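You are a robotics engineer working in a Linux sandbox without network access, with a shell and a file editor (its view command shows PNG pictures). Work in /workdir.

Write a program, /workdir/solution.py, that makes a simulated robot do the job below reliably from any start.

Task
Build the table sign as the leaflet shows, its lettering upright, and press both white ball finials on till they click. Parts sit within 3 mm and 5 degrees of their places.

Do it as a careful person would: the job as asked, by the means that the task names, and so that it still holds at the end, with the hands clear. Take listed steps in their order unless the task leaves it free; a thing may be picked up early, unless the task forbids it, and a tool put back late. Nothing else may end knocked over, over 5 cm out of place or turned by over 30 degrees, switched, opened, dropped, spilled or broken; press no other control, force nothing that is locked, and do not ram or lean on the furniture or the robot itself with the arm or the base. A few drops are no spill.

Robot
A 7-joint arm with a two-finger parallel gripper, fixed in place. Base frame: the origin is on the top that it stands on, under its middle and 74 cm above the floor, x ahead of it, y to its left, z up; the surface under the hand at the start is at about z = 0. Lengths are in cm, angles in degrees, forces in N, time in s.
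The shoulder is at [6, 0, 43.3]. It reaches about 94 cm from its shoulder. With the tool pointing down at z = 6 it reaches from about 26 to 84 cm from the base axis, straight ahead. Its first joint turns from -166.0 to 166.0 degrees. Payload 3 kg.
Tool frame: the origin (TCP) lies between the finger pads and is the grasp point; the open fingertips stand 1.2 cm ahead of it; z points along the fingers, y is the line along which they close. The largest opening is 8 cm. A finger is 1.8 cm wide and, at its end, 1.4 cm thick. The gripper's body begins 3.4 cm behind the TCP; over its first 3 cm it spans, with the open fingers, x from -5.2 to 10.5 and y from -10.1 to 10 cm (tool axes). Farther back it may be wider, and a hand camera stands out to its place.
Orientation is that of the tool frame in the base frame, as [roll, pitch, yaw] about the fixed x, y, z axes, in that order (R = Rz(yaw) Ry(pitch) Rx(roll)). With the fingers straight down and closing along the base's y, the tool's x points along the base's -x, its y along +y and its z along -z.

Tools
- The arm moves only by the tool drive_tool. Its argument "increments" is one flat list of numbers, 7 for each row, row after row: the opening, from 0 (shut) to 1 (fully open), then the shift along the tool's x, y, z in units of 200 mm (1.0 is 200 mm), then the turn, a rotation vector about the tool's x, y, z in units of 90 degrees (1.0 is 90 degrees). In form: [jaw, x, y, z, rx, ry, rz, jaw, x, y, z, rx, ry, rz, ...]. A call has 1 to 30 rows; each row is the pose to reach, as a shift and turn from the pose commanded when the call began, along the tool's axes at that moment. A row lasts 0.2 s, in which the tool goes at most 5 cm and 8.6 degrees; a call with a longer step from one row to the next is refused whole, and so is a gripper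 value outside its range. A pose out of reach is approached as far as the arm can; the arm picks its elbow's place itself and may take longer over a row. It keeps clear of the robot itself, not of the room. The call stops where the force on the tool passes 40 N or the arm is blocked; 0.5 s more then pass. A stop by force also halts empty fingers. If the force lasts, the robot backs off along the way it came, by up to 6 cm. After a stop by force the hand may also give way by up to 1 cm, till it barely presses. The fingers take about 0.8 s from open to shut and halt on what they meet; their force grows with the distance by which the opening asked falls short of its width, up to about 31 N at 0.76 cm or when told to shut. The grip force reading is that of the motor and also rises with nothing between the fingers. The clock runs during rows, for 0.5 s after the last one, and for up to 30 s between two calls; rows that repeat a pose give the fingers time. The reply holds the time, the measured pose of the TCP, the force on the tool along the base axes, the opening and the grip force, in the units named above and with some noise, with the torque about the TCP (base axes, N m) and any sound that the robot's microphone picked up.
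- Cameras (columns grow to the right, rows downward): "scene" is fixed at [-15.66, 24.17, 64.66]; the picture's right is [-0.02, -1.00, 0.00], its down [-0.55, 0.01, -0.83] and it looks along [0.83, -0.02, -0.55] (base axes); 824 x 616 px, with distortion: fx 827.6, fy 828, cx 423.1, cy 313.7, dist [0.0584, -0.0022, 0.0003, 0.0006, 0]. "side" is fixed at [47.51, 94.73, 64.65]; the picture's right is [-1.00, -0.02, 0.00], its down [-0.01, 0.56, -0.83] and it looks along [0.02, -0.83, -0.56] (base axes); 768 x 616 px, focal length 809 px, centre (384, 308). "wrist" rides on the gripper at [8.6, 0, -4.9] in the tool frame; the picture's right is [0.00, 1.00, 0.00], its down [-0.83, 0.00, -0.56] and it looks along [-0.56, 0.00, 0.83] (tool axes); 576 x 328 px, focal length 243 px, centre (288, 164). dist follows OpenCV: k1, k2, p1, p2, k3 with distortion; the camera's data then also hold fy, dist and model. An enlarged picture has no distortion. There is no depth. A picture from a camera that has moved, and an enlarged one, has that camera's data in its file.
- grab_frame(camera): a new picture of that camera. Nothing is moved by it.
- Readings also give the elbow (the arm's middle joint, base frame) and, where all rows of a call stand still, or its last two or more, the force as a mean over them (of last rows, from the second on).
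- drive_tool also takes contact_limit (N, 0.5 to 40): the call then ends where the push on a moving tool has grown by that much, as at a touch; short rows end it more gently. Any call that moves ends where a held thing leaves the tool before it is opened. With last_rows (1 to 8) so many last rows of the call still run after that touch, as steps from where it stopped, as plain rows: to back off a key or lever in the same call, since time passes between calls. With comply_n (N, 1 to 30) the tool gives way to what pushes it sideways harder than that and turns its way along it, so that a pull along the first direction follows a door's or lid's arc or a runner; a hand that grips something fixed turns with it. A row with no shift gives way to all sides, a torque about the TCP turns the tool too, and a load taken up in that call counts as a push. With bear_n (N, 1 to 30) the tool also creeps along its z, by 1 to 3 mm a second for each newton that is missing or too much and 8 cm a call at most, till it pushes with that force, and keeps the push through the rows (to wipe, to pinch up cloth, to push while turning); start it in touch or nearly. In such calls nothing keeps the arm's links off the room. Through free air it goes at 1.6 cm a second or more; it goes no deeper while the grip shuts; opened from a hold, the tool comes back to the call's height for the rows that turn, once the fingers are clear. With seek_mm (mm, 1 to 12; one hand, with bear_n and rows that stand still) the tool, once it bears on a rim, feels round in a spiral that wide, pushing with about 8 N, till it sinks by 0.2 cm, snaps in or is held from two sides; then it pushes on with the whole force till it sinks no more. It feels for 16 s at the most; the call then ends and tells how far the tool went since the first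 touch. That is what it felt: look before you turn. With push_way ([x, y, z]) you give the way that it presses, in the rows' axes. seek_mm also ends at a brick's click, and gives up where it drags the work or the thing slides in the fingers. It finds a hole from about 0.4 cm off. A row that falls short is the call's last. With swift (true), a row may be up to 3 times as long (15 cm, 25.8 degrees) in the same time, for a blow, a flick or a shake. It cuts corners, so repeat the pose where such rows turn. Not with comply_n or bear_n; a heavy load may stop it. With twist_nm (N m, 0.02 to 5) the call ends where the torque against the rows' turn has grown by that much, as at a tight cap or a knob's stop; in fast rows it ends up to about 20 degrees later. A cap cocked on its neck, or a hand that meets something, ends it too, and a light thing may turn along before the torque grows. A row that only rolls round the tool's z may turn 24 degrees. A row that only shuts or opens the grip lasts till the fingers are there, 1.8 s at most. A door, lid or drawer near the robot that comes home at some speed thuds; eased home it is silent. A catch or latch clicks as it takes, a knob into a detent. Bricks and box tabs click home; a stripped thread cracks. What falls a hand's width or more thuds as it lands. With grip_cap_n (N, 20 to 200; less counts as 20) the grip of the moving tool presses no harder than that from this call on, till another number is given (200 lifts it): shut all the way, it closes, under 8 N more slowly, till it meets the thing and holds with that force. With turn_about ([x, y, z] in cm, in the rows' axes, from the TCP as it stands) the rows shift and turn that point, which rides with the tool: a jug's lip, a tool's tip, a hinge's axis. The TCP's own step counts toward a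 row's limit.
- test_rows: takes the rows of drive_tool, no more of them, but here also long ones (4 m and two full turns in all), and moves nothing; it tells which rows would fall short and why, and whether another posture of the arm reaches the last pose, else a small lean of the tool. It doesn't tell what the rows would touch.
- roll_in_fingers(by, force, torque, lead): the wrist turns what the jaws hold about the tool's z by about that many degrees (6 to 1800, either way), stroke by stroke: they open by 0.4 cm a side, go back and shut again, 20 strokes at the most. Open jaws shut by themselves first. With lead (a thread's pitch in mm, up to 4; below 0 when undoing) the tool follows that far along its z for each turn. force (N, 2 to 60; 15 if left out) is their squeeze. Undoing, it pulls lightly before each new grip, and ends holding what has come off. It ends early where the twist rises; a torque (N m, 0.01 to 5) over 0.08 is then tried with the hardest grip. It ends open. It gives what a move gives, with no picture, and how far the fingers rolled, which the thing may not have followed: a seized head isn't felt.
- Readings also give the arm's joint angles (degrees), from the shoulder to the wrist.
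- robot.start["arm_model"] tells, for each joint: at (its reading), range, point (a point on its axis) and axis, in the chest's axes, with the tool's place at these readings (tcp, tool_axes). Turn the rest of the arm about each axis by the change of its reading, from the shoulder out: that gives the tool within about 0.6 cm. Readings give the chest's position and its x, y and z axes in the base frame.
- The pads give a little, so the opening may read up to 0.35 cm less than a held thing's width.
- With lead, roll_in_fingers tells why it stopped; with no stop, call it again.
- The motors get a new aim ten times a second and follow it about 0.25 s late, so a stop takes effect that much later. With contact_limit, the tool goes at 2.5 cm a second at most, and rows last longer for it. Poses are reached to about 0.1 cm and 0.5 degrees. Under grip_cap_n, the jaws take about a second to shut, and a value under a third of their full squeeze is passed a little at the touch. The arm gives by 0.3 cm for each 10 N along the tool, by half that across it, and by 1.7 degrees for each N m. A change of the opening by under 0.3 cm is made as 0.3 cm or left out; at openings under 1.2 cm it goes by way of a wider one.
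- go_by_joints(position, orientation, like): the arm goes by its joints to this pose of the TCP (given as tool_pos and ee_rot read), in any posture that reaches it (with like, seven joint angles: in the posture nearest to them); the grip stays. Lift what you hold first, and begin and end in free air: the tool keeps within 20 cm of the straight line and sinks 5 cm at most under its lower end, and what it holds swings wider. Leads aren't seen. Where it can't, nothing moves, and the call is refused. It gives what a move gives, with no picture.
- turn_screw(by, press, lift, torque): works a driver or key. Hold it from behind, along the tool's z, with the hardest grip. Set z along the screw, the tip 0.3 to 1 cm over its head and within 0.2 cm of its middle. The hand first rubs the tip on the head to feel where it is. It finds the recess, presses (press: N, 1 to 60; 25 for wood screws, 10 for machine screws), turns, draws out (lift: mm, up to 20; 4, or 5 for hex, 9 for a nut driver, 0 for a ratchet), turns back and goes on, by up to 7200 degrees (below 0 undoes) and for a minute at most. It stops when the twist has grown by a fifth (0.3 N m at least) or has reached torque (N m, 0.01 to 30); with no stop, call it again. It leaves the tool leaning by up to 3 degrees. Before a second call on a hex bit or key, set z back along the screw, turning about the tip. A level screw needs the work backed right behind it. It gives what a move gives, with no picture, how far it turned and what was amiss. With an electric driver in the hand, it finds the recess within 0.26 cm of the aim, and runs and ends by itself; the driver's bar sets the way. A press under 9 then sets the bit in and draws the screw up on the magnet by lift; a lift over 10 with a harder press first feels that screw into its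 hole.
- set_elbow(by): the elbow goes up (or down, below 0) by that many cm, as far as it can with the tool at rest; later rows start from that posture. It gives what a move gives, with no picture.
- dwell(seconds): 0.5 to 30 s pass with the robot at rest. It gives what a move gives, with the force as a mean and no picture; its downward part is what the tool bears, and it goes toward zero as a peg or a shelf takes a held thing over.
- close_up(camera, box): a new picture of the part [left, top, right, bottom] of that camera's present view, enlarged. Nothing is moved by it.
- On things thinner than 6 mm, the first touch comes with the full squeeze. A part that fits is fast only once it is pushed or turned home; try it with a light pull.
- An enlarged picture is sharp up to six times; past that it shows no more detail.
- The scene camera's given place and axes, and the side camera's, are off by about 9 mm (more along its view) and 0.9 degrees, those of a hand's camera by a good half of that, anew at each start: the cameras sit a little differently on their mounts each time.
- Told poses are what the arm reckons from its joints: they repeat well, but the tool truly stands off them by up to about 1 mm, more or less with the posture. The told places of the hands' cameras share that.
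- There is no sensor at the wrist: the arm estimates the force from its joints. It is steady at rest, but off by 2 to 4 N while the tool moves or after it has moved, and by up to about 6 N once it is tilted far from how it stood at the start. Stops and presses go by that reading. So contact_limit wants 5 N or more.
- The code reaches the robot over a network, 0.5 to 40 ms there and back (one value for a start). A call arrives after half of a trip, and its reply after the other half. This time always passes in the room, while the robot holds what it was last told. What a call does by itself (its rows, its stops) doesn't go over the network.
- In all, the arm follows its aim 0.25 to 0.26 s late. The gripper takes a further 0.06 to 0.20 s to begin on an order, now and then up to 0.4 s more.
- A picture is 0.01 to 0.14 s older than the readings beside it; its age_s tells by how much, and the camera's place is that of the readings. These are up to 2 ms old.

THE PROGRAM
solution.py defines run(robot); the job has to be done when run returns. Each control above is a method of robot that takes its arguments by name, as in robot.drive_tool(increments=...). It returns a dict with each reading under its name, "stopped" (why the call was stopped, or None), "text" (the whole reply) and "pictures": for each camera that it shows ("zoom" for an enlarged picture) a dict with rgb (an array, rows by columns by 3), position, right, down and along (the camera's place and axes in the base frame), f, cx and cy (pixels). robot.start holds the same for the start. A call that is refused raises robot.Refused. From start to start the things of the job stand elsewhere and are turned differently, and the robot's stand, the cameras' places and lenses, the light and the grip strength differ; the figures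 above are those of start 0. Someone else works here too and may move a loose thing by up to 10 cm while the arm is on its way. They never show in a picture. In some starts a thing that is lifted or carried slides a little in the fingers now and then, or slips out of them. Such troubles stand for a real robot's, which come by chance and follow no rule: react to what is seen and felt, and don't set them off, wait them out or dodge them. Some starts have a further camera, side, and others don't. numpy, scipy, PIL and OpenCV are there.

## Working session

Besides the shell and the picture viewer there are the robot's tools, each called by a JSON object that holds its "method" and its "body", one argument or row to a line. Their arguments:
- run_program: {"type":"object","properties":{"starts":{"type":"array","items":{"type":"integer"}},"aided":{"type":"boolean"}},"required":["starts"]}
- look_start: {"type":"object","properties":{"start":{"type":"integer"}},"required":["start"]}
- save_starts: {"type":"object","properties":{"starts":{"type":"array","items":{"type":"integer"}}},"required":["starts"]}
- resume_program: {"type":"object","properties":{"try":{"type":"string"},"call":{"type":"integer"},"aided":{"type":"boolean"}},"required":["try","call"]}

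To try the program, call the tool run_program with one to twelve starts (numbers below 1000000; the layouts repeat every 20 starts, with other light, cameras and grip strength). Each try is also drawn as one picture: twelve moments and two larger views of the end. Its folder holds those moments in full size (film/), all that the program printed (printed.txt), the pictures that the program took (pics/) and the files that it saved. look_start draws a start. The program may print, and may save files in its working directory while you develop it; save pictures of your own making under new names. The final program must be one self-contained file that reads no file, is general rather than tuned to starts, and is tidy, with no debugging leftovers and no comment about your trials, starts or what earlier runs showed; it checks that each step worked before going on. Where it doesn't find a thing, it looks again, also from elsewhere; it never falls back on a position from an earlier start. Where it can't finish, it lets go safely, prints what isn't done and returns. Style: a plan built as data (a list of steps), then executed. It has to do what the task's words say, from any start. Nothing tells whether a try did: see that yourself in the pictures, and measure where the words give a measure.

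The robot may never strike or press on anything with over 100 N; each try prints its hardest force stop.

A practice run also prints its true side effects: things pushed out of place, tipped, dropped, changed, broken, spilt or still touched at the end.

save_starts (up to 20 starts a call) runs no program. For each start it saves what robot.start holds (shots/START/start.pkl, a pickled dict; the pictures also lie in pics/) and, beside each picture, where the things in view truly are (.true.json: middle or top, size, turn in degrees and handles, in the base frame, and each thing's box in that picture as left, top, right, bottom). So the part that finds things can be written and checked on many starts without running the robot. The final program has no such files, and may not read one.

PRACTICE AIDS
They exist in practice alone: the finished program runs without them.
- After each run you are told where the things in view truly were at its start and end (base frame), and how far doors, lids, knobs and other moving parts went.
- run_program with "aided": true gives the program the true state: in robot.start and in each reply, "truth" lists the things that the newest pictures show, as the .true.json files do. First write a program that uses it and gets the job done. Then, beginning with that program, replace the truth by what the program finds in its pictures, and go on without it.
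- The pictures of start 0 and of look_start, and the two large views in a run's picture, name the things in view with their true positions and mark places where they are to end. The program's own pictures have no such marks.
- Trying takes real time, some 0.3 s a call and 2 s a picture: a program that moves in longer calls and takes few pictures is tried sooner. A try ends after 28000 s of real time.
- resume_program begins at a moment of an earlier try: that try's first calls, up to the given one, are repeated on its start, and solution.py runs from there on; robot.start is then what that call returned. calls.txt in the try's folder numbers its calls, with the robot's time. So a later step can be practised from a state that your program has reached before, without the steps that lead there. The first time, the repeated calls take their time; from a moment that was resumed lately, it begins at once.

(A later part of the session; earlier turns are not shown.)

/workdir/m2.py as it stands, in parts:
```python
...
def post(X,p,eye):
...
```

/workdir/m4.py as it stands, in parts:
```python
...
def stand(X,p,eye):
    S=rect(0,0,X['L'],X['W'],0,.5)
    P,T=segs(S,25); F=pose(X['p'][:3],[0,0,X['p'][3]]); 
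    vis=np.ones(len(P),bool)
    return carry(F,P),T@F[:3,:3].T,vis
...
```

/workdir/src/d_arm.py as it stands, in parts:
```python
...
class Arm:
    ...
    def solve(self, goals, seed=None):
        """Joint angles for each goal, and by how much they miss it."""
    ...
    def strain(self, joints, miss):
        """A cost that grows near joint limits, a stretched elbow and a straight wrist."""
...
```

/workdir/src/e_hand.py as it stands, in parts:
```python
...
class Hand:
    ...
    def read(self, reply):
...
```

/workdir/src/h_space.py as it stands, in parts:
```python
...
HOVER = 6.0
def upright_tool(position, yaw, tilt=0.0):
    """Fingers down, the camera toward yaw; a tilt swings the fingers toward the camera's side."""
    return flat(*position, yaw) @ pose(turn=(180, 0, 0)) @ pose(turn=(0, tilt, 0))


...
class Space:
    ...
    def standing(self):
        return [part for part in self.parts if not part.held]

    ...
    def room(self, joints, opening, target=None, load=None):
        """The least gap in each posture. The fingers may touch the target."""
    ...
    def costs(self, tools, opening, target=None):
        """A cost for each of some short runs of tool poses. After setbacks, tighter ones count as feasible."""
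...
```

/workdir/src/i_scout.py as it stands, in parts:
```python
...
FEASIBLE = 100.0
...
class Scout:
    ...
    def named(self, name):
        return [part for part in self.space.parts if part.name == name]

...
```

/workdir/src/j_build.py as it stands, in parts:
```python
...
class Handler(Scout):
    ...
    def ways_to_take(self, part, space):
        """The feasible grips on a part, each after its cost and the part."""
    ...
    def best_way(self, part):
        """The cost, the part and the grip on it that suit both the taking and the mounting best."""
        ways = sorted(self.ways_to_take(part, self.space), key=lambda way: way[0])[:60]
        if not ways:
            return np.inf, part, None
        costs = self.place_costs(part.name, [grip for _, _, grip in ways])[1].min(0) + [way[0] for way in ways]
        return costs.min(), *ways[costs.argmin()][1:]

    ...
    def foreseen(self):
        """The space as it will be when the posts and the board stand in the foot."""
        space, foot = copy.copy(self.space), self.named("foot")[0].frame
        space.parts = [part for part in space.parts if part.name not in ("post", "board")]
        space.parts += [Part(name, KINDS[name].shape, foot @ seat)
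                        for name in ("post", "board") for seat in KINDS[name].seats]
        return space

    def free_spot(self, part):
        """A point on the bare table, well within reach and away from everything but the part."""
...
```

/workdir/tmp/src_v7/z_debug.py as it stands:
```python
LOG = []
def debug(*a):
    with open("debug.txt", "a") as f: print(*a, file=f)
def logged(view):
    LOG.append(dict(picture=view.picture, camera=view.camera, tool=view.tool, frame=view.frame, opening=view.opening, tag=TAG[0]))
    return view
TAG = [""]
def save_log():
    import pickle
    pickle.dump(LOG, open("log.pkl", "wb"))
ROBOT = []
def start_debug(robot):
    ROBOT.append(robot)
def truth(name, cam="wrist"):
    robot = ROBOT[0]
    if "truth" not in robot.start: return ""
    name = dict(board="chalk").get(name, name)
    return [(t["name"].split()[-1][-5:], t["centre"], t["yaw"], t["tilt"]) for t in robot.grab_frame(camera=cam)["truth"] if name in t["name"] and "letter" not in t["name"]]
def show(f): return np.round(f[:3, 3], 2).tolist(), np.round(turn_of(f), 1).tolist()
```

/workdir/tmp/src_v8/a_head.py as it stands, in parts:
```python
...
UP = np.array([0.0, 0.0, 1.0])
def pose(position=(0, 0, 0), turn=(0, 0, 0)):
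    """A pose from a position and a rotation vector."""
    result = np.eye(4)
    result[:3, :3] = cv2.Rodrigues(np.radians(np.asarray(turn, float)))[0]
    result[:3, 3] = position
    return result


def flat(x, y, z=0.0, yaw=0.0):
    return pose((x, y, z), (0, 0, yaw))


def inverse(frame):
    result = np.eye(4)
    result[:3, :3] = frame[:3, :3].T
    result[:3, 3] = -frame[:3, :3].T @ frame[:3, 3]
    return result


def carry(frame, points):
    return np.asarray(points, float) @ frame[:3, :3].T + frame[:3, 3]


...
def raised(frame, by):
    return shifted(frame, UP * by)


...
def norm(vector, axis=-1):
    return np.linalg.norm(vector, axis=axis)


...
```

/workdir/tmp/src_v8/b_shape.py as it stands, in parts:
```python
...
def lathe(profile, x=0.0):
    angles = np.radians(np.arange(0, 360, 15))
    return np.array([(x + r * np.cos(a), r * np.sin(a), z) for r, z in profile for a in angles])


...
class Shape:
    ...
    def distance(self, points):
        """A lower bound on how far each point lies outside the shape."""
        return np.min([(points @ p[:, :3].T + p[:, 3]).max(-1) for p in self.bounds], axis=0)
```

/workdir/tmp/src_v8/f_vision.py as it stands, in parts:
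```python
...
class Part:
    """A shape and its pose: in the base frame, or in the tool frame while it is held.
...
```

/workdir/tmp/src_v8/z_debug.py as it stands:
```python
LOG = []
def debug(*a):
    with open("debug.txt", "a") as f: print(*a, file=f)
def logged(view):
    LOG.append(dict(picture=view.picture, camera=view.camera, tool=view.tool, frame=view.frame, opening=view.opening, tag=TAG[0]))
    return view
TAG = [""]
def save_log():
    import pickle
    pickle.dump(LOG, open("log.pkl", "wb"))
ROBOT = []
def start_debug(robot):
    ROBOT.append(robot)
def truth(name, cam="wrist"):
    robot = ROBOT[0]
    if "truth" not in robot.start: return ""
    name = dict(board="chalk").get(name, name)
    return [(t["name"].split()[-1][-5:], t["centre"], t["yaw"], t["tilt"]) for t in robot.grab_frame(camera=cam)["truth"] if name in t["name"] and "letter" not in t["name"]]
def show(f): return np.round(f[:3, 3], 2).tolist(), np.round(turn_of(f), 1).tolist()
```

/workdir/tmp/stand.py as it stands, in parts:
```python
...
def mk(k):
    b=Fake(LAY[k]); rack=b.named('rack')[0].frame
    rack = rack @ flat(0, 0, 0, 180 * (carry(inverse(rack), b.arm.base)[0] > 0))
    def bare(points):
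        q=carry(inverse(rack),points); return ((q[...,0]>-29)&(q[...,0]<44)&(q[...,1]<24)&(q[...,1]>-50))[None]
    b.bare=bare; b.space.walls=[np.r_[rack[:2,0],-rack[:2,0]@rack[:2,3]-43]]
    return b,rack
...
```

```bash
cd /workdir && cat src/i_scout.py
```

```text
# ---------------------------------------------------------------- getting about and looking

LANDMARKS = ("foot", "rack", "easel")
SURVEY_HEIGHT, SIDE_VIEW_HEIGHT = 42.0, 34.0
FEASIBLE = 100.0
"""Costs below this are within the arm's reach and keep clear of everything."""


def on_table(shift, turn):
    """The spread of a thing that stands level at a known height."""
    return shift, shift, 0.02, 0.01, 0.01, turn


class Scout:
    """Moves the arm about in free air, and finds and measures things."""

    def __init__(self, robot):
        self.hand, self.arm = Hand(robot), Arm(robot.start)
        self.eyes, self.space = Eyes(robot, self.hand), Space(self.arm)
        self.space.sites.append(self.hand.tool[:2, 3])
        self.bearing = heading(self.hand.tool[:3, 3] - self.arm.base)
        self.overviews, self.missing = [], []

    def named(self, name):
        return [part for part in self.space.parts if part.name == name]

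    def load(self):
        return next((part for part in self.space.parts if part.held), None)

    def sign(self):
        return self.named("foot") + [part for part in self.space.parts if part.mounted]

    def lose(self, part):
        """Notes that a part has to be looked for, near where it was last thought to be."""
        part.frame, part.held, part.mounted, part.bumps = part.at(self.hand.tool), False, False, []
        self.space.parts.remove(part)
        self.missing.append(part)

    def check_grip(self):
        part = self.load()
        if part and self.hand.opening < BOARD_THICKNESS / 2:
            self.lose(part)
            raise Trouble(f"the {part.name} is not in the fingers")

    def rise(self, height):
        for frame in self.arm.lifts(self.hand.aim, height):
            self.hand.go(frame)
        self.hand.rest()

    def follow(self, stops):
        """Drives the tool along the way that postures give it. Tells whether it got to the end."""
        return self.hand.drive(thinned([self.hand.aim, *self.arm.chain(between(stops, 1))[0]]))

    def swing(self, stops):
        """Goes through postures by the joints. Tells whether the arm got to the last one."""
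        postures = between(stops, 30)
        return all(map(self.hand.swing, self.arm.chain(postures)[0], postures))

    def unfold(self):
        """Brings the elbow on top, which the planned postures count on.

        An arm that is hooked round the stand's mast backs off it, and gets past it by standing up straight.
        """
        hand = self.hand
        self.rise(SURVEY_HEIGHT)
        home = self.vantage(self.bearing, 38)
        end = self.arm.solve([home])[0][0]
        if hand.swing(home, end):
            return
        if MAST.distance(hand.aim[:3, 3]) < 20:
            hand.go(shifted(hand.aim, (MAST.middle + (-10, 20, 0) - hand.aim[:3, 3]) * (1, 1, 0)))
        turn, lean, twist = hand.joints[:3]
        tall = [(*upper, 0, 20, 0) for upper in ((turn, lean, twist, 45), (turn, -5, twist, 15), (end[0], -5, 0, 15))]
        if not self.swing([hand.joints, *tall, end]):
            raise Trouble("the arm cannot get its elbow on top")

    def strays(self, joints):
        return np.abs(self.hand.joints - joints).max() > 35

    def arrived(self, there):
        """Lets the arm come to rest after a move, and checks that it met nothing and lost nothing."""
        hand = self.hand
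        struck = "force" in (hand.stopped or "")
        hand.rest()
        self.check_grip()
        if struck or norm(hand.force) > 10:
            hand.go(shifted(hand.aim, 0.1 * hand.force), 0.5)
            raise Trouble("the arm met something on its way")
        return there

    def travel(self, goal):
        """Goes to the goal through free air: by the joints where the arm would not keep to the planned posture."""
        hand = self.hand
        by_joints = self.strays(self.arm.solve([hand.aim])[0][0])
        for tried in range(3):
            route = self.space.route(hand.joints, hand.aim, goal, hand.opening, self.load())
            if route:
                across, down = route
                by_joints and debug("BY JOINTS", hand.joints.round(), across[-1].round())  # DEBUG
                there = self.swing(across) if by_joints else self.follow(across)
                if self.arrived(there) and not self.strays(across[-1]) and self.arrived(self.follow(down)):
                    return self.arrived(hand.go(goal))
            if tried < 2 and (by_joints or not route):
                self.unfold()
            by_joints = True
        raise Trouble("there is no free way for the arm")

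    def visit(self, goal):
        """Goes to a pose that is only one of several to look from. Tells whether the arm got there."""
        try:
            self.travel(goal)
        except Trouble:
            return False
        return True

    def pictures(self, part, *spots, slack=0.7):
        """Enlarged pictures of some spots on a part, or of all of it."""
        frame = part.at(self.hand.tool)
        TAG[0] = part.name + ("-held" if part.held else "")  # DEBUG
        views = [self.eyes.close(carry(frame, spot), slack) for spot in spots or [part.shape.corners]]
        return [view for view in views if view]

    def compare(self, parts, views, spread, search=True):
        others = [part for part in self.space.parts if part not in parts] + fingers(self.hand.opening)
        match = fit(parts, views, spread, others, (0, 0, 0.4) if parts[0].held else parts[0].middle(), search)
        search and debug("fit", [p.name for p in parts], "held" * parts[0].held, "q %.2f" % match.quality, np.round((match.change @ parts[0].frame - parts[0].frame)[:3, 3], 2), np.round(turn_of(match.change), 1), "->", show((self.hand.tool if parts[0].held else np.eye(4)) @ match.change @ parts[0].frame), "n%d L%d" % (match.count, len(LOG)))  # DEBUG
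        return match

    def measure(self, parts, views, spread, least=0.6):
        """Moves the parts to where the views show them. Tells whether they do show them."""
        match = self.compare(parts, views, spread)
        if match.quality >= least:
            for part in parts:
                part.frame = match.change @ part.frame
        return match.quality >= least

    def calibrate(self):
        """Learns how the wrist camera sits, from its view of the fingers."""
        hand, eyes = self.hand, self.eyes
        hand.set_opening(MAX_OPENING)
        views = [view for finger in fingers(hand.opening)
                 for view in self.pictures(finger, finger.shape.solids[0], slack=0.5)]
        match = fit(fingers(hand.opening, FINGER_LINES), views, (0.6, 0.4, 0.6, 0.5, 0.5, 0.5), (), eyes.seat[:3, 3])
        debug("mount q", match.quality)  # DEBUG
        if match.quality > 0.8:
            eyes.seat = inverse(match.change) @ eyes.seat
        return match.quality > 0.8

    def vantage(self, bearing, radius, turn=0, tilt=10):
        """A high pose from which the wrist camera looks outward over the table."""
        bearing = np.clip(bearing, -112, 112)
        outward = flat(0, 0, 0, bearing)[:3, 0]
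        self.space.sites.append((self.arm.base + (radius - 4) * outward)[:2])
        return upright_tool(self.arm.base + radius * outward + UP * SURVEY_HEIGHT, bearing + 180 + turn, tilt)

    def overhead(self, point, turn=0):
        """A high pose from which the wrist camera looks down at a point."""
        way = point[:2] - self.arm.base[:2]
        return self.vantage(heading(way), np.clip(norm(way) - 4, 30, 64), turn, 22)

    def tour(self, near=None):
        """Moves from one vantage to the next and yields the view from each."""
        def stops():
            if near is not None:
                yield from (self.overhead(near, turn) for turn in (0, 80, -80))
            yield from (self.vantage(self.bearing + aside, 38, -aside / 2) for aside in (0, -28, 28))
            for part in self.named("rack") + self.named("easel") + self.named("foot"):
                yield from (self.overhead(part.middle(), turn) for turn in (70, -70))
            yield from (self.vantage(self.bearing + aside, 34) for aside in (-60, 60, -100, 100))

        for goal in stops():
            if self.space.costs([[goal]], self.hand.opening)[0] < FEASIBLE and self.visit(goal):
                TAG[0] = "wide"  # DEBUG
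                yield self.eyes.whole()

    def around(self, point, take):
        """Aims the camera at a point from three sides, and returns the views that take gives there."""
        yaws, tilts = np.array(list(itertools.product(range(0, 360, 20), (-6, 6, 20)))).T
        tools = []
        for yaw, tilt in zip(yaws, tilts):
            camera = upright_tool((0, 0, 0), yaw, tilt) @ self.eyes.seat
            eye = point + camera[:3, 2] * (SIDE_VIEW_HEIGHT - point[2]) / camera[2, 2]
            tools.append(upright_tool(eye - camera[:3, 3], yaw, tilt))
        costs = self.space.costs([[tool] for tool in tools], self.hand.opening) + tilts / 3
        costs += 40 * self.space.hidden([tool @ self.eyes.seat for tool in tools], point)
        views = []
        while len(views) < 3 and costs.min() < FEASIBLE:
            best = costs.argmin()
            if self.visit(tools[best]):
                TAG[0] = "around"  # DEBUG
                views.append(take())
                costs += 30 * np.maximum(1 - np.abs(wrap(yaws - yaws[best])) / 110, 0)
            costs[best] = np.inf
        return views

    def spots(self, name, view, least, moved=()):
        """The likeliest places of a thing in a view, leaving out those where something else is known to be."""
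        others = [part for part in self.space.standing() if part not in moved]
        found = spot(PATTERNS[name], [view], self.arm.base, 92)
        for frame, score in itertools.islice(found, 8):
            top = carry(frame, UP[None] * PATTERNS[name].outlines[0][0])
            if score > least and not any(part.hides(view.eye, top, 0)[0] for part in others):
                debug("spot", name, show(frame), round(score, 2))  # DEBUG
                yield frame

    def sightings(self, name, view, least):
        """Yields what looks like a thing in the view from where the hand stands, and also in an enlarged picture."""
        for frame in itertools.islice(self.spots(name, view, 0.62 if name == "finial" else 0.45), 3):
            parts = [Part(label, shape, frame @ place) for label, shape, place in GROUPS[name]]
            points = np.vstack([carry(part.frame, part.shape.corners) for part in parts])
            if view.shows(view.project(points)).mean() > 0.6:
                views = [self.eyes.close(points, 1.5)]
                if self.measure(parts, views, on_table(0.4, 0.01 if name == "finial" else 2.5), least):
                    yield parts, views

    def recognise(self, name, view):
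        """Takes note of one more thing of a kind, if the view shows one."""
        for parts, views in self.sightings(name, view, 0.7):
            self.space.parts += parts
            self.space.sites.append(parts[0].middle()[:2])
            for post in parts[1:] if name == "rack" else ():
                self.check_groove(post, views)
            return True
        return False

    def check_groove(self, post, views):
        """Turns the post round if the views fit that better. Tells whether it did."""
        ways = [post.frame, post.frame @ flat(0, 0, 0, 180)]
        qualities = []
        for post.frame in ways:
            qualities.append(self.compare([post], views, on_table(0.1, 0.5)).quality)
        turned = qualities[1] > qualities[0]
        post.frame = ways[int(turned)]
        return turned

    def find_leaflets(self, views):
        for frame, _ in itertools.islice(spot(PATTERNS["leaflet"], views, self.arm.base, 115), 4):
            leaflet = Part("leaflet", LEAFLET, frame)
            match = self.compare([leaflet], views, on_table(1.2, 2))
            leaflet.frame = match.change @ frame
            new = all(norm((leaflet.frame - other.frame)[:2, 3]) > 20 for other in self.named("leaflet"))
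            if new and match.quality >= 0.55 and match.count > 30:
                self.space.parts.append(leaflet)

    def survey(self):
        """Finds the foot, both stands with what they hold, and the leaflets."""
        scene = self.eyes.whole("scene")
        sight = scene.eye - scene.frame[:3, 2] * scene.eye[2] / scene.frame[2, 2]
        foot = next(self.spots("foot", scene, 0.58), pose(sight))
        self.bearing = heading(foot[:3, 3] - self.arm.base)
        self.unfold()
        self.overviews, unseen = [], ["fingers"]
        for view in self.tour():
            if not self.overviews:
                if not self.calibrate():
                    continue
                view = self.eyes.whole()
            self.overviews.append(view)
            unseen = [name for name in LANDMARKS if not (self.named(name) or self.recognise(name, view))]
            if len(self.overviews) >= 3 and not unseen:
                self.find_leaflets(self.overviews)
                if self.named("leaflet") or len(self.overviews) > 6:
                    return
        raise Trouble(f"the {' and the '.join(unseen or ['leaflet'])} could not be seen")

    def find_finials(self):
        for view in itertools.chain([self.eyes.whole()], self.tour()):
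            self.overviews.append(view)
            while len(self.named("finial")) < 2 and self.recognise("finial", view):
                pass
            if len(self.named("finial")) == 2:
                return
        raise Trouble("not both finials could be seen")

    def find_wall(self):
        """Looks toward the wall behind the rack, which begins where no more table is seen past the leaflets."""
        rack = self.named("rack")[0].frame
        rack = rack @ flat(0, 0, 0, 180 * (carry(inverse(rack), self.arm.base)[0] > 0))
        back = rack[:2, 0]
        if self.visit(self.vantage(heading(back), 32)):
            self.overviews.append(self.eyes.whole())
            self.find_leaflets(self.overviews[-1:])
        corners = [carry(inverse(rack) @ leaflet.frame, LEAFLET.corners) for leaflet in self.named("leaflet")]
        depths = max((points[:, 0].max() for points in corners), default=30) + np.arange(40)
        rows = carry(rack, box(depths, range(-90, 91), [0])).reshape(len(depths), -1, 3)
        bare = self.bare(rows).any(0).sum(1)
        depth = depths[np.argmin(bare > max(5, bare[0] / 3))] - 1
        self.space.walls = [np.r_[back, -back @ rack[:2, 3] - depth]]
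        debug("wall", depths[0].round(1), depth.round(1), [(inverse(rack) @ p.frame)[:2, 3].round() for p in self.named("leaflet")])  # DEBUG

    def find_sign(self):
        """Finds the foot, with all that it carries, after it was moved."""
        sign = self.sign()
        old = [part.frame for part in sign]
        for view in self.tour(sign[0].middle()):
            for frame in itertools.islice(self.spots("foot", view, 0.4, sign), 2):
                if frame[:3, 0] @ old[0][:3, 0] < 0:
                    frame = frame @ flat(0, 0, 0, 180)
                for part, was in zip(sign, old):
                    part.frame = frame @ inverse(old[0]) @ was
                if self.measure(sign, self.pictures(sign[0], slack=2), on_table(0.4, 2.5), 0.7):
                    return self.space.sites.append(frame[:2, 3])
                for part, was in zip(sign, old):
                    part.frame = was
        raise Trouble("the foot could not be found again")

    def table_tint(self):
        """The tint of the table, from where it shows close round the foot and the stands."""
        steps = np.arange(-10, 11, 2.0)
        points = np.vstack([carry(self.named(name)[0].frame, box(steps, steps, [0])) for name in LANDMARKS])
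        tints = [view.tint_at(points[None])[0][~blocked(view.eye, points, self.space.standing())]
                 for view in self.overviews]
        return np.nanmedian(np.concatenate(tints))

    def bare(self, points):
        """For each overview, which of the points, in rows and columns, show as bare table."""
        return np.abs(np.array([view.tint_at(points) for view in self.overviews]) - self.table_tint()) < 0.2

    def leads(self, part, likely):
        """Yields sets of guesses at the pose of a missing part, each set about one place: the likely poses first."""
        near = part.middle()
        yield from ([frame] for frame in likely if norm((carry(frame, part.shape.middle) - near)[:2]) < 5)
        if part.name == "finial":
            for view in self.tour(near):
                middles = [parts[0].middle() for parts, _ in self.sightings("finial", view, 0.45)]
                yield from map(ball_guesses, middles)
        else:
            for aside in (np.zeros(3), *lathe([(18, 0)])[::6]):
                middle = near * (1, 1, 0) + aside + 3 * UP
                views = self.around(middle, self.eyes.whole)
                if len(views) > 1 and part.name == "post":
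                    yield from itertools.starmap(post_guesses, fallen_posts(views, middle))
                elif len(views) > 1:
                    yield from ([frame] for frame in fallen_boards(views, middle, self.table_tint()))

    def register(self, parts, views):
        """Takes out each view's small error of aim, so that all show the parts where they are thought to be."""
        middle = np.mean([part.middle() for part in parts], axis=0)
        for view in views:
            change = self.compare(parts, [view], on_table(0.3, 0.01)).change
            view.centre = view.centre + view.project(carry(change, middle)) - view.project(middle)

    def examine(self, part, guesses):
        """Looks at a place from three sides, and gives the part the pose that explains most of the edges there."""
        def rate(guess, spread, search):
            match = self.compare([guess], views, spread, search)
            guess.frame = match.change @ guess.frame
            return (match.quality - 0.45) * match.count, match.quality

        guesses = [Part(part.name, part.shape, frame) for frame in guesses]
        points = np.vstack([carry(guess.frame, part.shape.corners) for guess in guesses])
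        views = self.around(guesses[0].middle(), lambda: self.eyes.close(points, 1.5))
        if part.name == "finial":
            self.register(guesses[:1], views)
            guesses.sort(key=lambda guess: rate(guess, (0.06, 0.06, 0.06, 6, 6, 6), False))
        else:
            guesses.sort(key=lambda guess: rate(guess, (1, 1, 1, 5, 5, 8), True))
        ratings = {}
        for guess in guesses[-3:]:
            self.register([guess], views)
            ratings[guess] = rate(guess, (0.05, 0.05, 0.05, 3, 3, 3), True)
        best = max(ratings, key=ratings.get)
        debug("EXAMINED", part.name, "q %.2f" % ratings[best][1], best.middle().round(2), "lean %.0f" % lean_of(best.frame), [(round(lean_of(g.frame)), round(r[0])) for g, r in ratings.items()], truth(part.name))  # DEBUG
        found = ratings[best][1] >= (0.55 if part.name == "board" else 0.7)
        if found:
            part.frame = by_lettering(best.frame, views, self.space.standing()) if part.name == "board" else best.frame
        return found
```

```bash
cd /workdir && cat off.py build.sh && cat > tmp/stand3.py <<'EOF'
exec(open('tmp/stand.py').read().split('def job')[0])
def job(k):
    b,rack=mk(k); post=b.named('post')[0]; self=b
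    ways = list(itertools.product(range(32, 72, 4), self.bearing + np.arange(-60, 61, 6)))
    points = np.array([self.arm.base + flat(0, 0, 0, bearing)[:3, 0] * radius for radius, bearing in ways])
    fence = self.space.fence()
    gaps = [other.shape.distance(carry(inverse(other.frame), points + 2 * UP)) for other in self.space.standing() + self.foreseen().standing() if other is not post]
    gaps = np.min([*gaps, -(points[:, :2] @ fence[:, :2].T + fence[:, 2]).max(1)], axis=0)
    bare = self.bare(points[:, None] + lathe([(radius, 0) for radius in (2, 5, 8, 11)])).mean(2).max(0)
    merit = 2 * np.minimum(gaps, 16) + 60 * bare - np.abs(norm(points - self.arm.base) - 50) / 4
    out=['%d base in rack %s'%(k,carry(inverse(rack),b.arm.base).round())]
    out.append(' '.join('%s%s'%(p.name,carry(inverse(rack),p.frame[:3,3])[:2].round()) for p in b.space.parts))
    for _ in range(4):
        i=merit.argmax(); p=points[i]; m=merit[i]; merit[norm(points-p)<6]=-99
        s='%s r%d:'%(carry(inverse(rack),p)[:2].round().astype(int),norm(p))
        for h in (10.1,12.1):
          for t in (-90,90):
            yaws=range(0,360,15)
            tools=[upright_tool(p+UP*h,yaw,t) for yaw in yaws]
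            j,miss=b.arm.solve(tools); st=b.arm.strain(j,miss)
            ok=st<1000
            if not ok.any(): s+=' h%d t%d none;'%(h,t); continue
            g=b.space.room(j[ok],4.2,post)
            sp=copy.copy(b.space); sp.parts=[]; g2=sp.room(j[ok],4.2,post)
            sp=copy.copy(b.space); sp.fence=lambda:np.array([[1,0,-500.]]); g3=sp.room(j[ok],4.2,post)
            s+=' h%d t%d n%d all%.1f fenceonly%.1f partsonly%.1f;'%(h,t,ok.sum(),g.max(),g2.max(),g3.max())
        out.append(s)
    return '\n'.join(out)
if __name__=='__main__':
    with Pool(2) as p:
        for r in p.imap(job,[2,6,8,10,18,1,15]): print(r,flush=True)
EOF
OMP_NUM_THREADS=1 python3 tmp/stand3.py
```

```text
import glob,pickle,os
_src=''.join(open(f).read() for f in ['src/z_debug.py']+sorted(glob.glob('src/[a-w]*_*.py')))
exec(compile(_src,'all','exec'))
def debug(*a): pass
from scipy.optimize import least_squares
from mont import mont
RUNS=['006_start5']+['007_start%d'%k for k in (0,2,3,8,9,10,11,18,27)]
def load(r): return pickle.load(open(f'runs/{r}/log.pkl','rb'))
def mk(l,mount=None,seat=None):
    fr=l['frame'] if mount is None or l['camera']!='wrist' else l['tool']@mount@seat
    v=View(l['picture'],fr,l['tool'],l['opening']); v.camera=l['camera']; return v
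def draw(view,parts,blockers=(),gain=1.5,im=None,col=(0,255,0)):
    if im is None: im=cv2.convertScaleAbs(view.rgb[...,::-1].copy(),alpha=gain)
    px=trace(parts,np.eye(4),np.zeros(3),view,blockers)[0]
    for u in px: im[int(u[1]),int(u[0])]=col; im[int(u[1]),int(u[0])-1]=col
    return im
np.set_printoptions(suppress=True,linewidth=200,precision=3)
#!/bin/bash
cd /workdir; cat src/z_debug.py $(LC_ALL=C ls src/[a-w]*_*.py) > solution.py; python3 -m py_compile solution.py && python3 -c "exec(open('solution.py').read())"
2 base in rack [-24. -51.   0.]
plinth[-23. -57.] mast[-23. -57.] foot[ -6. -15.] rack[0. 0.] post[3. 0.] post[-3.  0.] easel[  9. -35.] board[  9. -35.] leaflet[27. -3.] finial[-13. -31.] finial[  6. -46.]
[-17  -4] r53: h10 t-90 n20 all-1.0 fenceonly-1.0 partsonly-1.0; h10 t90 n20 all0.9 fenceonly2.4 partsonly2.4; h12 t-90 n19 all1.0 fenceonly1.0 partsonly1.0; h12 t90 n19 all1.2 fenceonly4.4 partsonly4.4;
[  9 -17] r52: h10 t-90 n19 all-1.0 fenceonly-1.0 partsonly-1.0; h10 t90 n19 all-0.6 fenceonly2.4 partsonly0.1; h12 t-90 n20 all1.0 fenceonly1.0 partsonly1.0; h12 t90 n20 all1.4 fenceonly4.4 partsonly1.4;
[-23 -11] r46: h10 t-90 n22 all-1.0 fenceonly-1.0 partsonly-1.0; h10 t90 n22 all1.0 fenceonly2.4 partsonly2.4; h12 t-90 n22 all1.0 fenceonly1.0 partsonly1.0; h12 t90 n22 all1.5 fenceonly4.4 partsonly4.4;
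[  8 -10] r56: h10 t-90 n13 all-1.0 fenceonly-1.0 partsonly-1.0; h10 t90 n16 all-0.6 fenceonly2.4 partsonly0.0; h12 t-90 n13 all1.0 fenceonly1.0 partsonly1.0; h12 t90 n15 all0.7 fenceonly4.4 partsonly0.8;
6 base in rack [-17. -58.   0.]
plinth[-23. -58.] mast[-23. -58.] foot[ -1. -16.] rack[0. 0.] post[-3.  0.] post[3. 0.] easel[  9. -35.] board[  9. -35.] leaflet[32. -1.] finial[ -7. -28.] finial[  5. -26.]
[-14  -6] r52: h10 t-90 n13 all-1.0 fenceonly-1.0 partsonly-1.0; h10 t90 n15 all-0.6 fenceonly2.4 partsonly2.4; h12 t-90 n14 all1.0 fenceonly1.0 partsonly1.0; h12 t90 n16 all1.4 fenceonly4.4 partsonly4.4;
[-19 -10] r48: h10 t-90 n18 all-1.0 fenceonly-1.0 partsonly-1.0; h10 t90 n19 all-0.6 fenceonly2.4 partsonly2.4; h12 t-90 n19 all1.0 fenceonly1.0 partsonly1.0; h12 t90 n20 all1.4 fenceonly4.4 partsonly4.4;
[-23 -18] r39: h10 t-90 n22 all-1.0 fenceonly-1.0 partsonly-1.0; h10 t90 n22 all-0.6 fenceonly2.4 partsonly2.4; h12 t-90 n22 all1.0 fenceonly1.0 partsonly1.0; h12 t90 n21 all1.4 fenceonly4.4 partsonly4.4;
[ 17 -24] r52: h10 t-90 n19 all-1.0 fenceonly-1.0 partsonly-1.0; h10 t90 n19 all-0.6 fenceonly2.4 partsonly0.6; h12 t-90 n19 all-0.2 fenceonly1.0 partsonly0.6; h12 t90 n19 all-0.2 fenceonly4.4 partsonly0.6;
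8 base in rack [-14. -53.   0.]
plinth[-18. -57.] mast[-18. -57.] foot[ -6. -20.] rack[-0.  0.] post[3. 0.] post[-3.  0.] easel[  9. -35.] board[  9. -35.] leaflet[21. -4.] finial[  2. -39.] finial[ 14. -41.]
[-17  -5] r52: h10 t-90 n19 all-1.0 fenceonly-1.0 partsonly-1.0; h10 t90 n19 all-0.3 fenceonly2.4 partsonly2.4; h12 t-90 n19 all0.8 fenceonly1.0 partsonly1.0; h12 t90 n20 all1.4 fenceonly4.4 partsonly4.4;
[ 21 -35] r45: h10 t-90 n22 all-3.8 fenceonly-1.0 partsonly-1.0; h10 t90 n21 all-3.2 fenceonly2.4 partsonly2.4; h12 t-90 n22 all-4.2 fenceonly1.0 partsonly1.0; h12 t90 n22 all-3.2 fenceonly4.4 partsonly4.4;
[  1 -12] r49: h10 t-90 n22 all-1.0 fenceonly-1.0 partsonly-1.0; h10 t90 n21 all-0.6 fenceonly2.4 partsonly-0.6; h12 t-90 n22 all-0.6 fenceonly1.0 partsonly-0.6; h12 t90 n21 all1.4 fenceonly4.4 partsonly1.4;
[-12  -1] r56: h10 t-90 n14 all-1.0 fenceonly-1.0 partsonly-1.0; h10 t90 n17 all0.9 fenceonly2.4 partsonly2.4; h12 t-90 n14 all1.0 fenceonly1.0 partsonly1.0; h12 t90 n17 all1.4 fenceonly4.4 partsonly4.4;
10 base in rack [-13. -62.   0.]
plinth[-19. -62.] mast[-19. -62.] foot[ -8. -23.] rack[0. 0.] post[-3.  0.] post[3. 0.] easel[  9. -36.] board[  9. -36.] leaflet[26. -4.] finial[-6. -4.] finial[ 21. -30.]
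[-13 -10] r52: h10 t-90 n14 all-1.0 fenceonly-1.0 partsonly-1.0; h10 t90 n17 all0.8 fenceonly2.4 partsonly2.4; h12 t-90 n14 all1.0 fenceonly1.0 partsonly1.0; h12 t90 n17 all2.6 fenceonly4.4 partsonly4.4;
[  9 -15] r54: h10 t-90 n13 all-1.0 fenceonly-1.0 partsonly-1.0; h10 t90 n16 all2.0 fenceonly2.4 partsonly2.0; h12 t-90 n12 all1.0 fenceonly1.0 partsonly1.0; h12 t90 n17 all2.0 fenceonly4.4 partsonly2.0;
[ 29 -32] r56: h10 t-90 n13 all-4.8 fenceonly-1.0 partsonly-1.0; h10 t90 n16 all-2.8 fenceonly2.4 partsonly2.4; h12 t-90 n12 all-4.2 fenceonly1.0 partsonly1.0; h12 t90 n17 all-2.4 fenceonly4.4 partsonly4.4;
[-18  -7] r55: h10 t-90 n11 all-1.0 fenceonly-1.0 partsonly-1.0; h10 t90 n14 all1.3 fenceonly2.4 partsonly2.4; h12 t-90 n11 all1.0 fenceonly1.0 partsonly1.0; h12 t90 n15 all1.7 fenceonly4.4 partsonly4.4;
18 base in rack [-12. -67.   0.]
plinth[-18. -68.] mast[-18. -68.] foot[ -5. -16.] rack[-0.  0.] post[-3.  0.] post[3. 0.] easel[  9. -35.] board[  9. -35.] leaflet[21.  2.] finial[ -2. -30.] finial[  3. -29.]
[-18 -32] r35: h10 t-90 n22 all-1.0 fenceonly-1.0 partsonly-1.0; h10 t90 n22 all-0.6 fenceonly2.4 partsonly2.4; h12 t-90 n23 all1.0 fenceonly1.0 partsonly1.0; h12 t90 n21 all1.2 fenceonly4.4 partsonly4.4;
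[-16  -8] r59: h10 t-90 n10 all-1.0 fenceonly-1.0 partsonly-1.0; h10 t90 n13 all-0.6 fenceonly2.4 partsonly2.4; h12 t-90 n10 all1.0 fenceonly1.0 partsonly1.0; h12 t90 n13 all1.4 fenceonly4.4 partsonly4.4;
[ 19 -36] r48: h10 t-90 n22 all-2.3 fenceonly-1.0 partsonly-1.0; h10 t90 n22 all-2.3 fenceonly2.4 partsonly2.4; h12 t-90 n22 all-2.3 fenceonly1.0 partsonly1.0; h12 t90 n22 all-2.3 fenceonly4.4 partsonly4.4;
[-11 -36] r32: h10 t-90 n21 all-1.0 fenceonly-1.0 partsonly-1.0; h10 t90 n21 all-0.5 fenceonly2.4 partsonly2.4; h12 t-90 n23 all1.0 fenceonly1.0 partsonly1.0; h12 t90 n21 all1.3 fenceonly4.4 partsonly3.7;
1 base in rack [-14. -68.   0.]
plinth[-18. -73.] mast[-18. -73.] foot[  3. -17.] rack[-0.  0.] post[3. 0.] post[-3.  0.] easel[  9. -35.] board[  9. -35.] leaflet[ 29. -14.] finial[ -0. -27.] finial[-16. -28.]
[ -7 -37] r37: h10 t-90 n21 all-1.0 fenceonly-1.0 partsonly-1.0; h10 t90 n22 all2.4 fenceonly2.4 partsonly2.4; h12 t-90 n21 all1.0 fenceonly1.0 partsonly1.0; h12 t90 n23 all3.0 fenceonly4.4 partsonly4.2;
[-19 -17] r56: h10 t-90 n13 all-1.0 fenceonly-1.0 partsonly-1.0; h10 t90 n16 all2.1 fenceonly2.4 partsonly2.4; h12 t-90 n12 all1.0 fenceonly1.0 partsonly1.0; h12 t90 n17 all3.7 fenceonly4.4 partsonly4.4;
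[-14  -8] r64: h10 t-90 n9 all-1.0 fenceonly-1.0 partsonly-1.0; h10 t90 n12 all0.5 fenceonly2.4 partsonly2.4; h12 t-90 n10 all1.0 fenceonly1.0 partsonly1.0; h12 t90 n12 all2.2 fenceonly4.4 partsonly4.4;
[-14 -20] r52: h10 t-90 n19 all-1.0 fenceonly-1.0 partsonly-1.0; h10 t90 n19 all1.6 fenceonly2.4 partsonly2.4; h12 t-90 n19 all1.0 fenceonly1.0 partsonly1.0; h12 t90 n19 all3.1 fenceonly4.4 partsonly4.4;
15 base in rack [-13. -62.   0.]
plinth[-19. -62.] mast[-19. -62.] foot[ -5. -16.] rack[0. 0.] post[-3. -0.] post[3. 0.] easel[  9. -35.] board[  9. -35.] leaflet[ 28. -12.] finial[ 10. -15.] finial[-19. -17.]
[-15  -2] r60: h10 t-90 n10 all-1.0 fenceonly-1.0 partsonly-1.0; h10 t90 n13 all0.4 fenceonly2.4 partsonly2.4; h12 t-90 n10 all1.0 fenceonly1.0 partsonly1.0; h12 t90 n13 all1.4 fenceonly4.4 partsonly4.4;
[-18 -27] r35: h10 t-90 n22 all-1.0 fenceonly-1.0 partsonly-1.0; h10 t90 n23 all-0.6 fenceonly2.4 partsonly2.4; h12 t-90 n22 all1.0 fenceonly1.0 partsonly1.0; h12 t90 n21 all1.2 fenceonly4.4 partsonly4.4;
[-10 -30] r32: h10 t-90 n21 all-1.0 fenceonly-1.0 partsonly-1.0; h10 t90 n23 all0.1 fenceonly2.4 partsonly1.3; h12 t-90 n23 all1.0 fenceonly1.0 partsonly1.0; h12 t90 n22 all1.5 fenceonly4.4 partsonly2.7;
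[ -3 -28] r38: h10 t-90 n21 all-1.0 fenceonly-1.0 partsonly-1.0; h10 t90 n21 all1.3 fenceonly2.4 partsonly1.3; h12 t-90 n21 all1.0 fenceonly1.0 partsonly1.0; h12 t90 n23 all1.9 fenceonly4.4 partsonly1.9;
```

```bash
cd /workdir && cat > tmp/stand4.py <<'EOF'
exec(open('tmp/stand.py').read().split('def job')[0])
def job(k):
    b,rack=mk(k); post=b.named('post')[0]; self=b; part=post
    rnd=np.random.default_rng(k)
    spot=b.free_spot(post)
    post.frame=flat(*spot[:2],0.9,rnd.uniform(0,360))@pose(turn=(0,90,0))@flat(0,0,-7,90)
    t0=time.time()
    point=b.free_spot(post)
    out=['%d spot %s'%(k,carry(inverse(rack),point).round())]
    for t in (-90,90):
        tools=[upright_tool(point,yaw,t) for yaw in range(0,360,30)]
        for h in (10,12):
            runs = [[raised(tool, h + HOVER), raised(tool, h)] for tool in tools]
            out.append('t%d h%d %s'%(t,h,np.minimum(999,self.space.costs(runs, 4.2, part)).round()))
    t1=time.time()
    out.append('after %s'%np.round([min(self.best_way(Part(part.name, part.shape, flat(*point, yaw)))[0], FEASIBLE) for yaw in range(0,360,30)]))
    t2=time.time()
    ways=self.ways_to_take(part,self.space)
    out.append(str(sorted((round(g[2,3]),round(g[2,0],1),round(c)) for c,_,g in ways if abs(g[2,0])>0.99)))
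    out.append('times %.1f %.1f %.1f'%(t1-t0,t2-t1,time.time()-t2))
    return '\n'.join(out)
if __name__=='__main__':
    with Pool(2) as p:
        for r in p.imap(job,[2,6,8,10,18,1,15]): print(r,flush=True)
EOF
OMP_NUM_THREADS=1 python3 tmp/stand4.py
```

```text
2 spot [ 10. -14.   0.]
t-90 h10 [999. 999. 528. 541. 546. 999. 619. 575. 728. 889. 999. 999.]
t-90 h12 [999. 999. 528. 524. 543. 999. 617. 575. 728. 889. 999. 999.]
t90 h10 [607. 580. 733. 889. 999. 999. 538. 547. 526. 527. 999. 578.]
t90 h12 [607. 578. 731. 889. 999. 999. 536. 537. 526.  17. 999. 560.]
after [4. 4. 2. 3. 3. 3. 4. 4. 3. 3. 3. 3.]
[(4, np.float64(1.0), 18), (6, np.float64(1.0), 12), (12, np.float64(-1.0), 7), (12, np.float64(1.0), 8)]
times 0.4 6.8 0.9
6 spot [-16.  -8.   0.]
t-90 h10 [522. 559. 999. 999. 999. 999. 764. 573. 536. 999. 548. 520.]
t-90 h12 [515. 558. 999. 999. 999. 999. 765. 573. 535. 999. 539.   9.]
t90 h10 [759. 573. 534. 999. 530. 519. 517. 558. 999. 999. 999. 936.]
t90 h12 [759. 573. 534. 999. 528.   9. 515. 558. 999. 999. 980. 936.]
after [4. 3. 3. 4. 3. 3. 4. 6. 6. 4. 3. 3.]
[(4, np.float64(-1.0), 15), (4, np.float64(1.0), 15)]
times 0.4 6.0 0.7
8 spot [-16.  -3.   0.]
t-90 h10 [540. 999. 999. 999. 999. 639. 527. 553. 999. 536. 530. 580.]
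t-90 h12 [540. 999. 999. 999. 999. 640. 527. 555. 999. 531. 520. 580.]
t90 h10 [532. 999. 547. 526. 521. 580. 543. 999. 999. 999. 866. 636.]
t90 h12 [532. 999.  44. 524. 521. 580. 543. 999. 999. 999. 866. 636.]
after [ 9.  5. 19. 17.  8. 19. 11.  7. 19. 18.  8. 27.]
[]
times 0.5 6.1 0.6
10 spot [-18. -10.   0.]
t-90 h10 [522. 581. 999. 999. 999. 999. 999. 585. 532. 999. 999. 533.]
t-90 h12 [515. 581. 999. 999. 999. 999. 999. 585.  23. 999. 999. 524.]
t90 h10 [794. 581.  36. 999. 538. 522.   7. 581. 999. 999. 999. 937.]
t90 h12 [794. 582.  33. 999.  30.  11.   5. 581. 999. 999. 999. 936.]
after [2. 5. 3. 1. 5. 5. 4. 6. 5. 2. 5. 4.]
[(6, np.float64(1.0), 11), (8, np.float64(-1.0), 18), (8, np.float64(1.0), 10), (10, np.float64(-1.0), 13), (10, np.float64(1.0), 8), (12, np.float64(-1.0), 10), (12, np.float64(1.0), 7)]
times 0.5 6.3 0.6
18 spot [-17. -33.   0.]
t-90 h10 [547. 515. 515. 529. 611. 618. 577. 638. 622. 999. 999. 554.]
t-90 h12 [547.   4.   4. 529. 612. 618. 577. 639. 601. 999. 999. 550.]
t90 h10 [577. 640. 651. 644. 633. 552. 546. 510. 514. 531. 613. 617.]
t90 h12 [577. 639. 999. 605. 598. 548. 546.   2.   3. 531. 613. 617.]
after [2. 2. 2. 2. 2. 2. 2. 2. 3. 2. 2. 2.]
[]
times 0.5 7.0 0.8
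1 spot [-16. -12.   0.]
t-90 h10 [999. 999. 999. 999. 999. 763. 557. 549. 999. 536. 517. 516.]
t-90 h12 [999. 999. 999. 999. 999. 999. 558. 548. 999.  24.   7. 509.]
t90 h10 [561. 999.  44. 522. 517. 509. 999. 999. 999. 999. 953. 756.]
t90 h12 [562. 999.  48.  16.   7. 509. 999. 999. 999. 999. 953. 756.]
after [3. 3. 4. 3. 3. 4. 3. 3. 4. 3. 3. 4.]
[]
times 0.5 6.2 0.7
15 spot [-15.  -3.   0.]
t-90 h10 [548. 999. 999. 999. 999. 999. 999. 577. 547. 999. 535. 523.]
t-90 h12 [548. 546. 999. 999. 999. 999. 999. 578. 535. 999.  26.  12.]
t90 h10 [740. 572.  40. 999. 533. 521. 549. 999. 999. 999. 999. 999.]
t90 h12 [740. 572.  36. 999.  25.  11. 549. 545. 999. 999. 999. 999.]
after [3. 2. 1. 3. 2. 2. 4. 3. 2. 3. 2. 1.]
[(8, np.float64(-1.0), 12), (8, np.float64(1.0), 12), (10, np.float64(-1.0), 7), (10, np.float64(1.0), 7), (12, np.float64(-1.0), 8), (12, np.float64(1.0), 8)]
times 0.5 5.3 0.6
```

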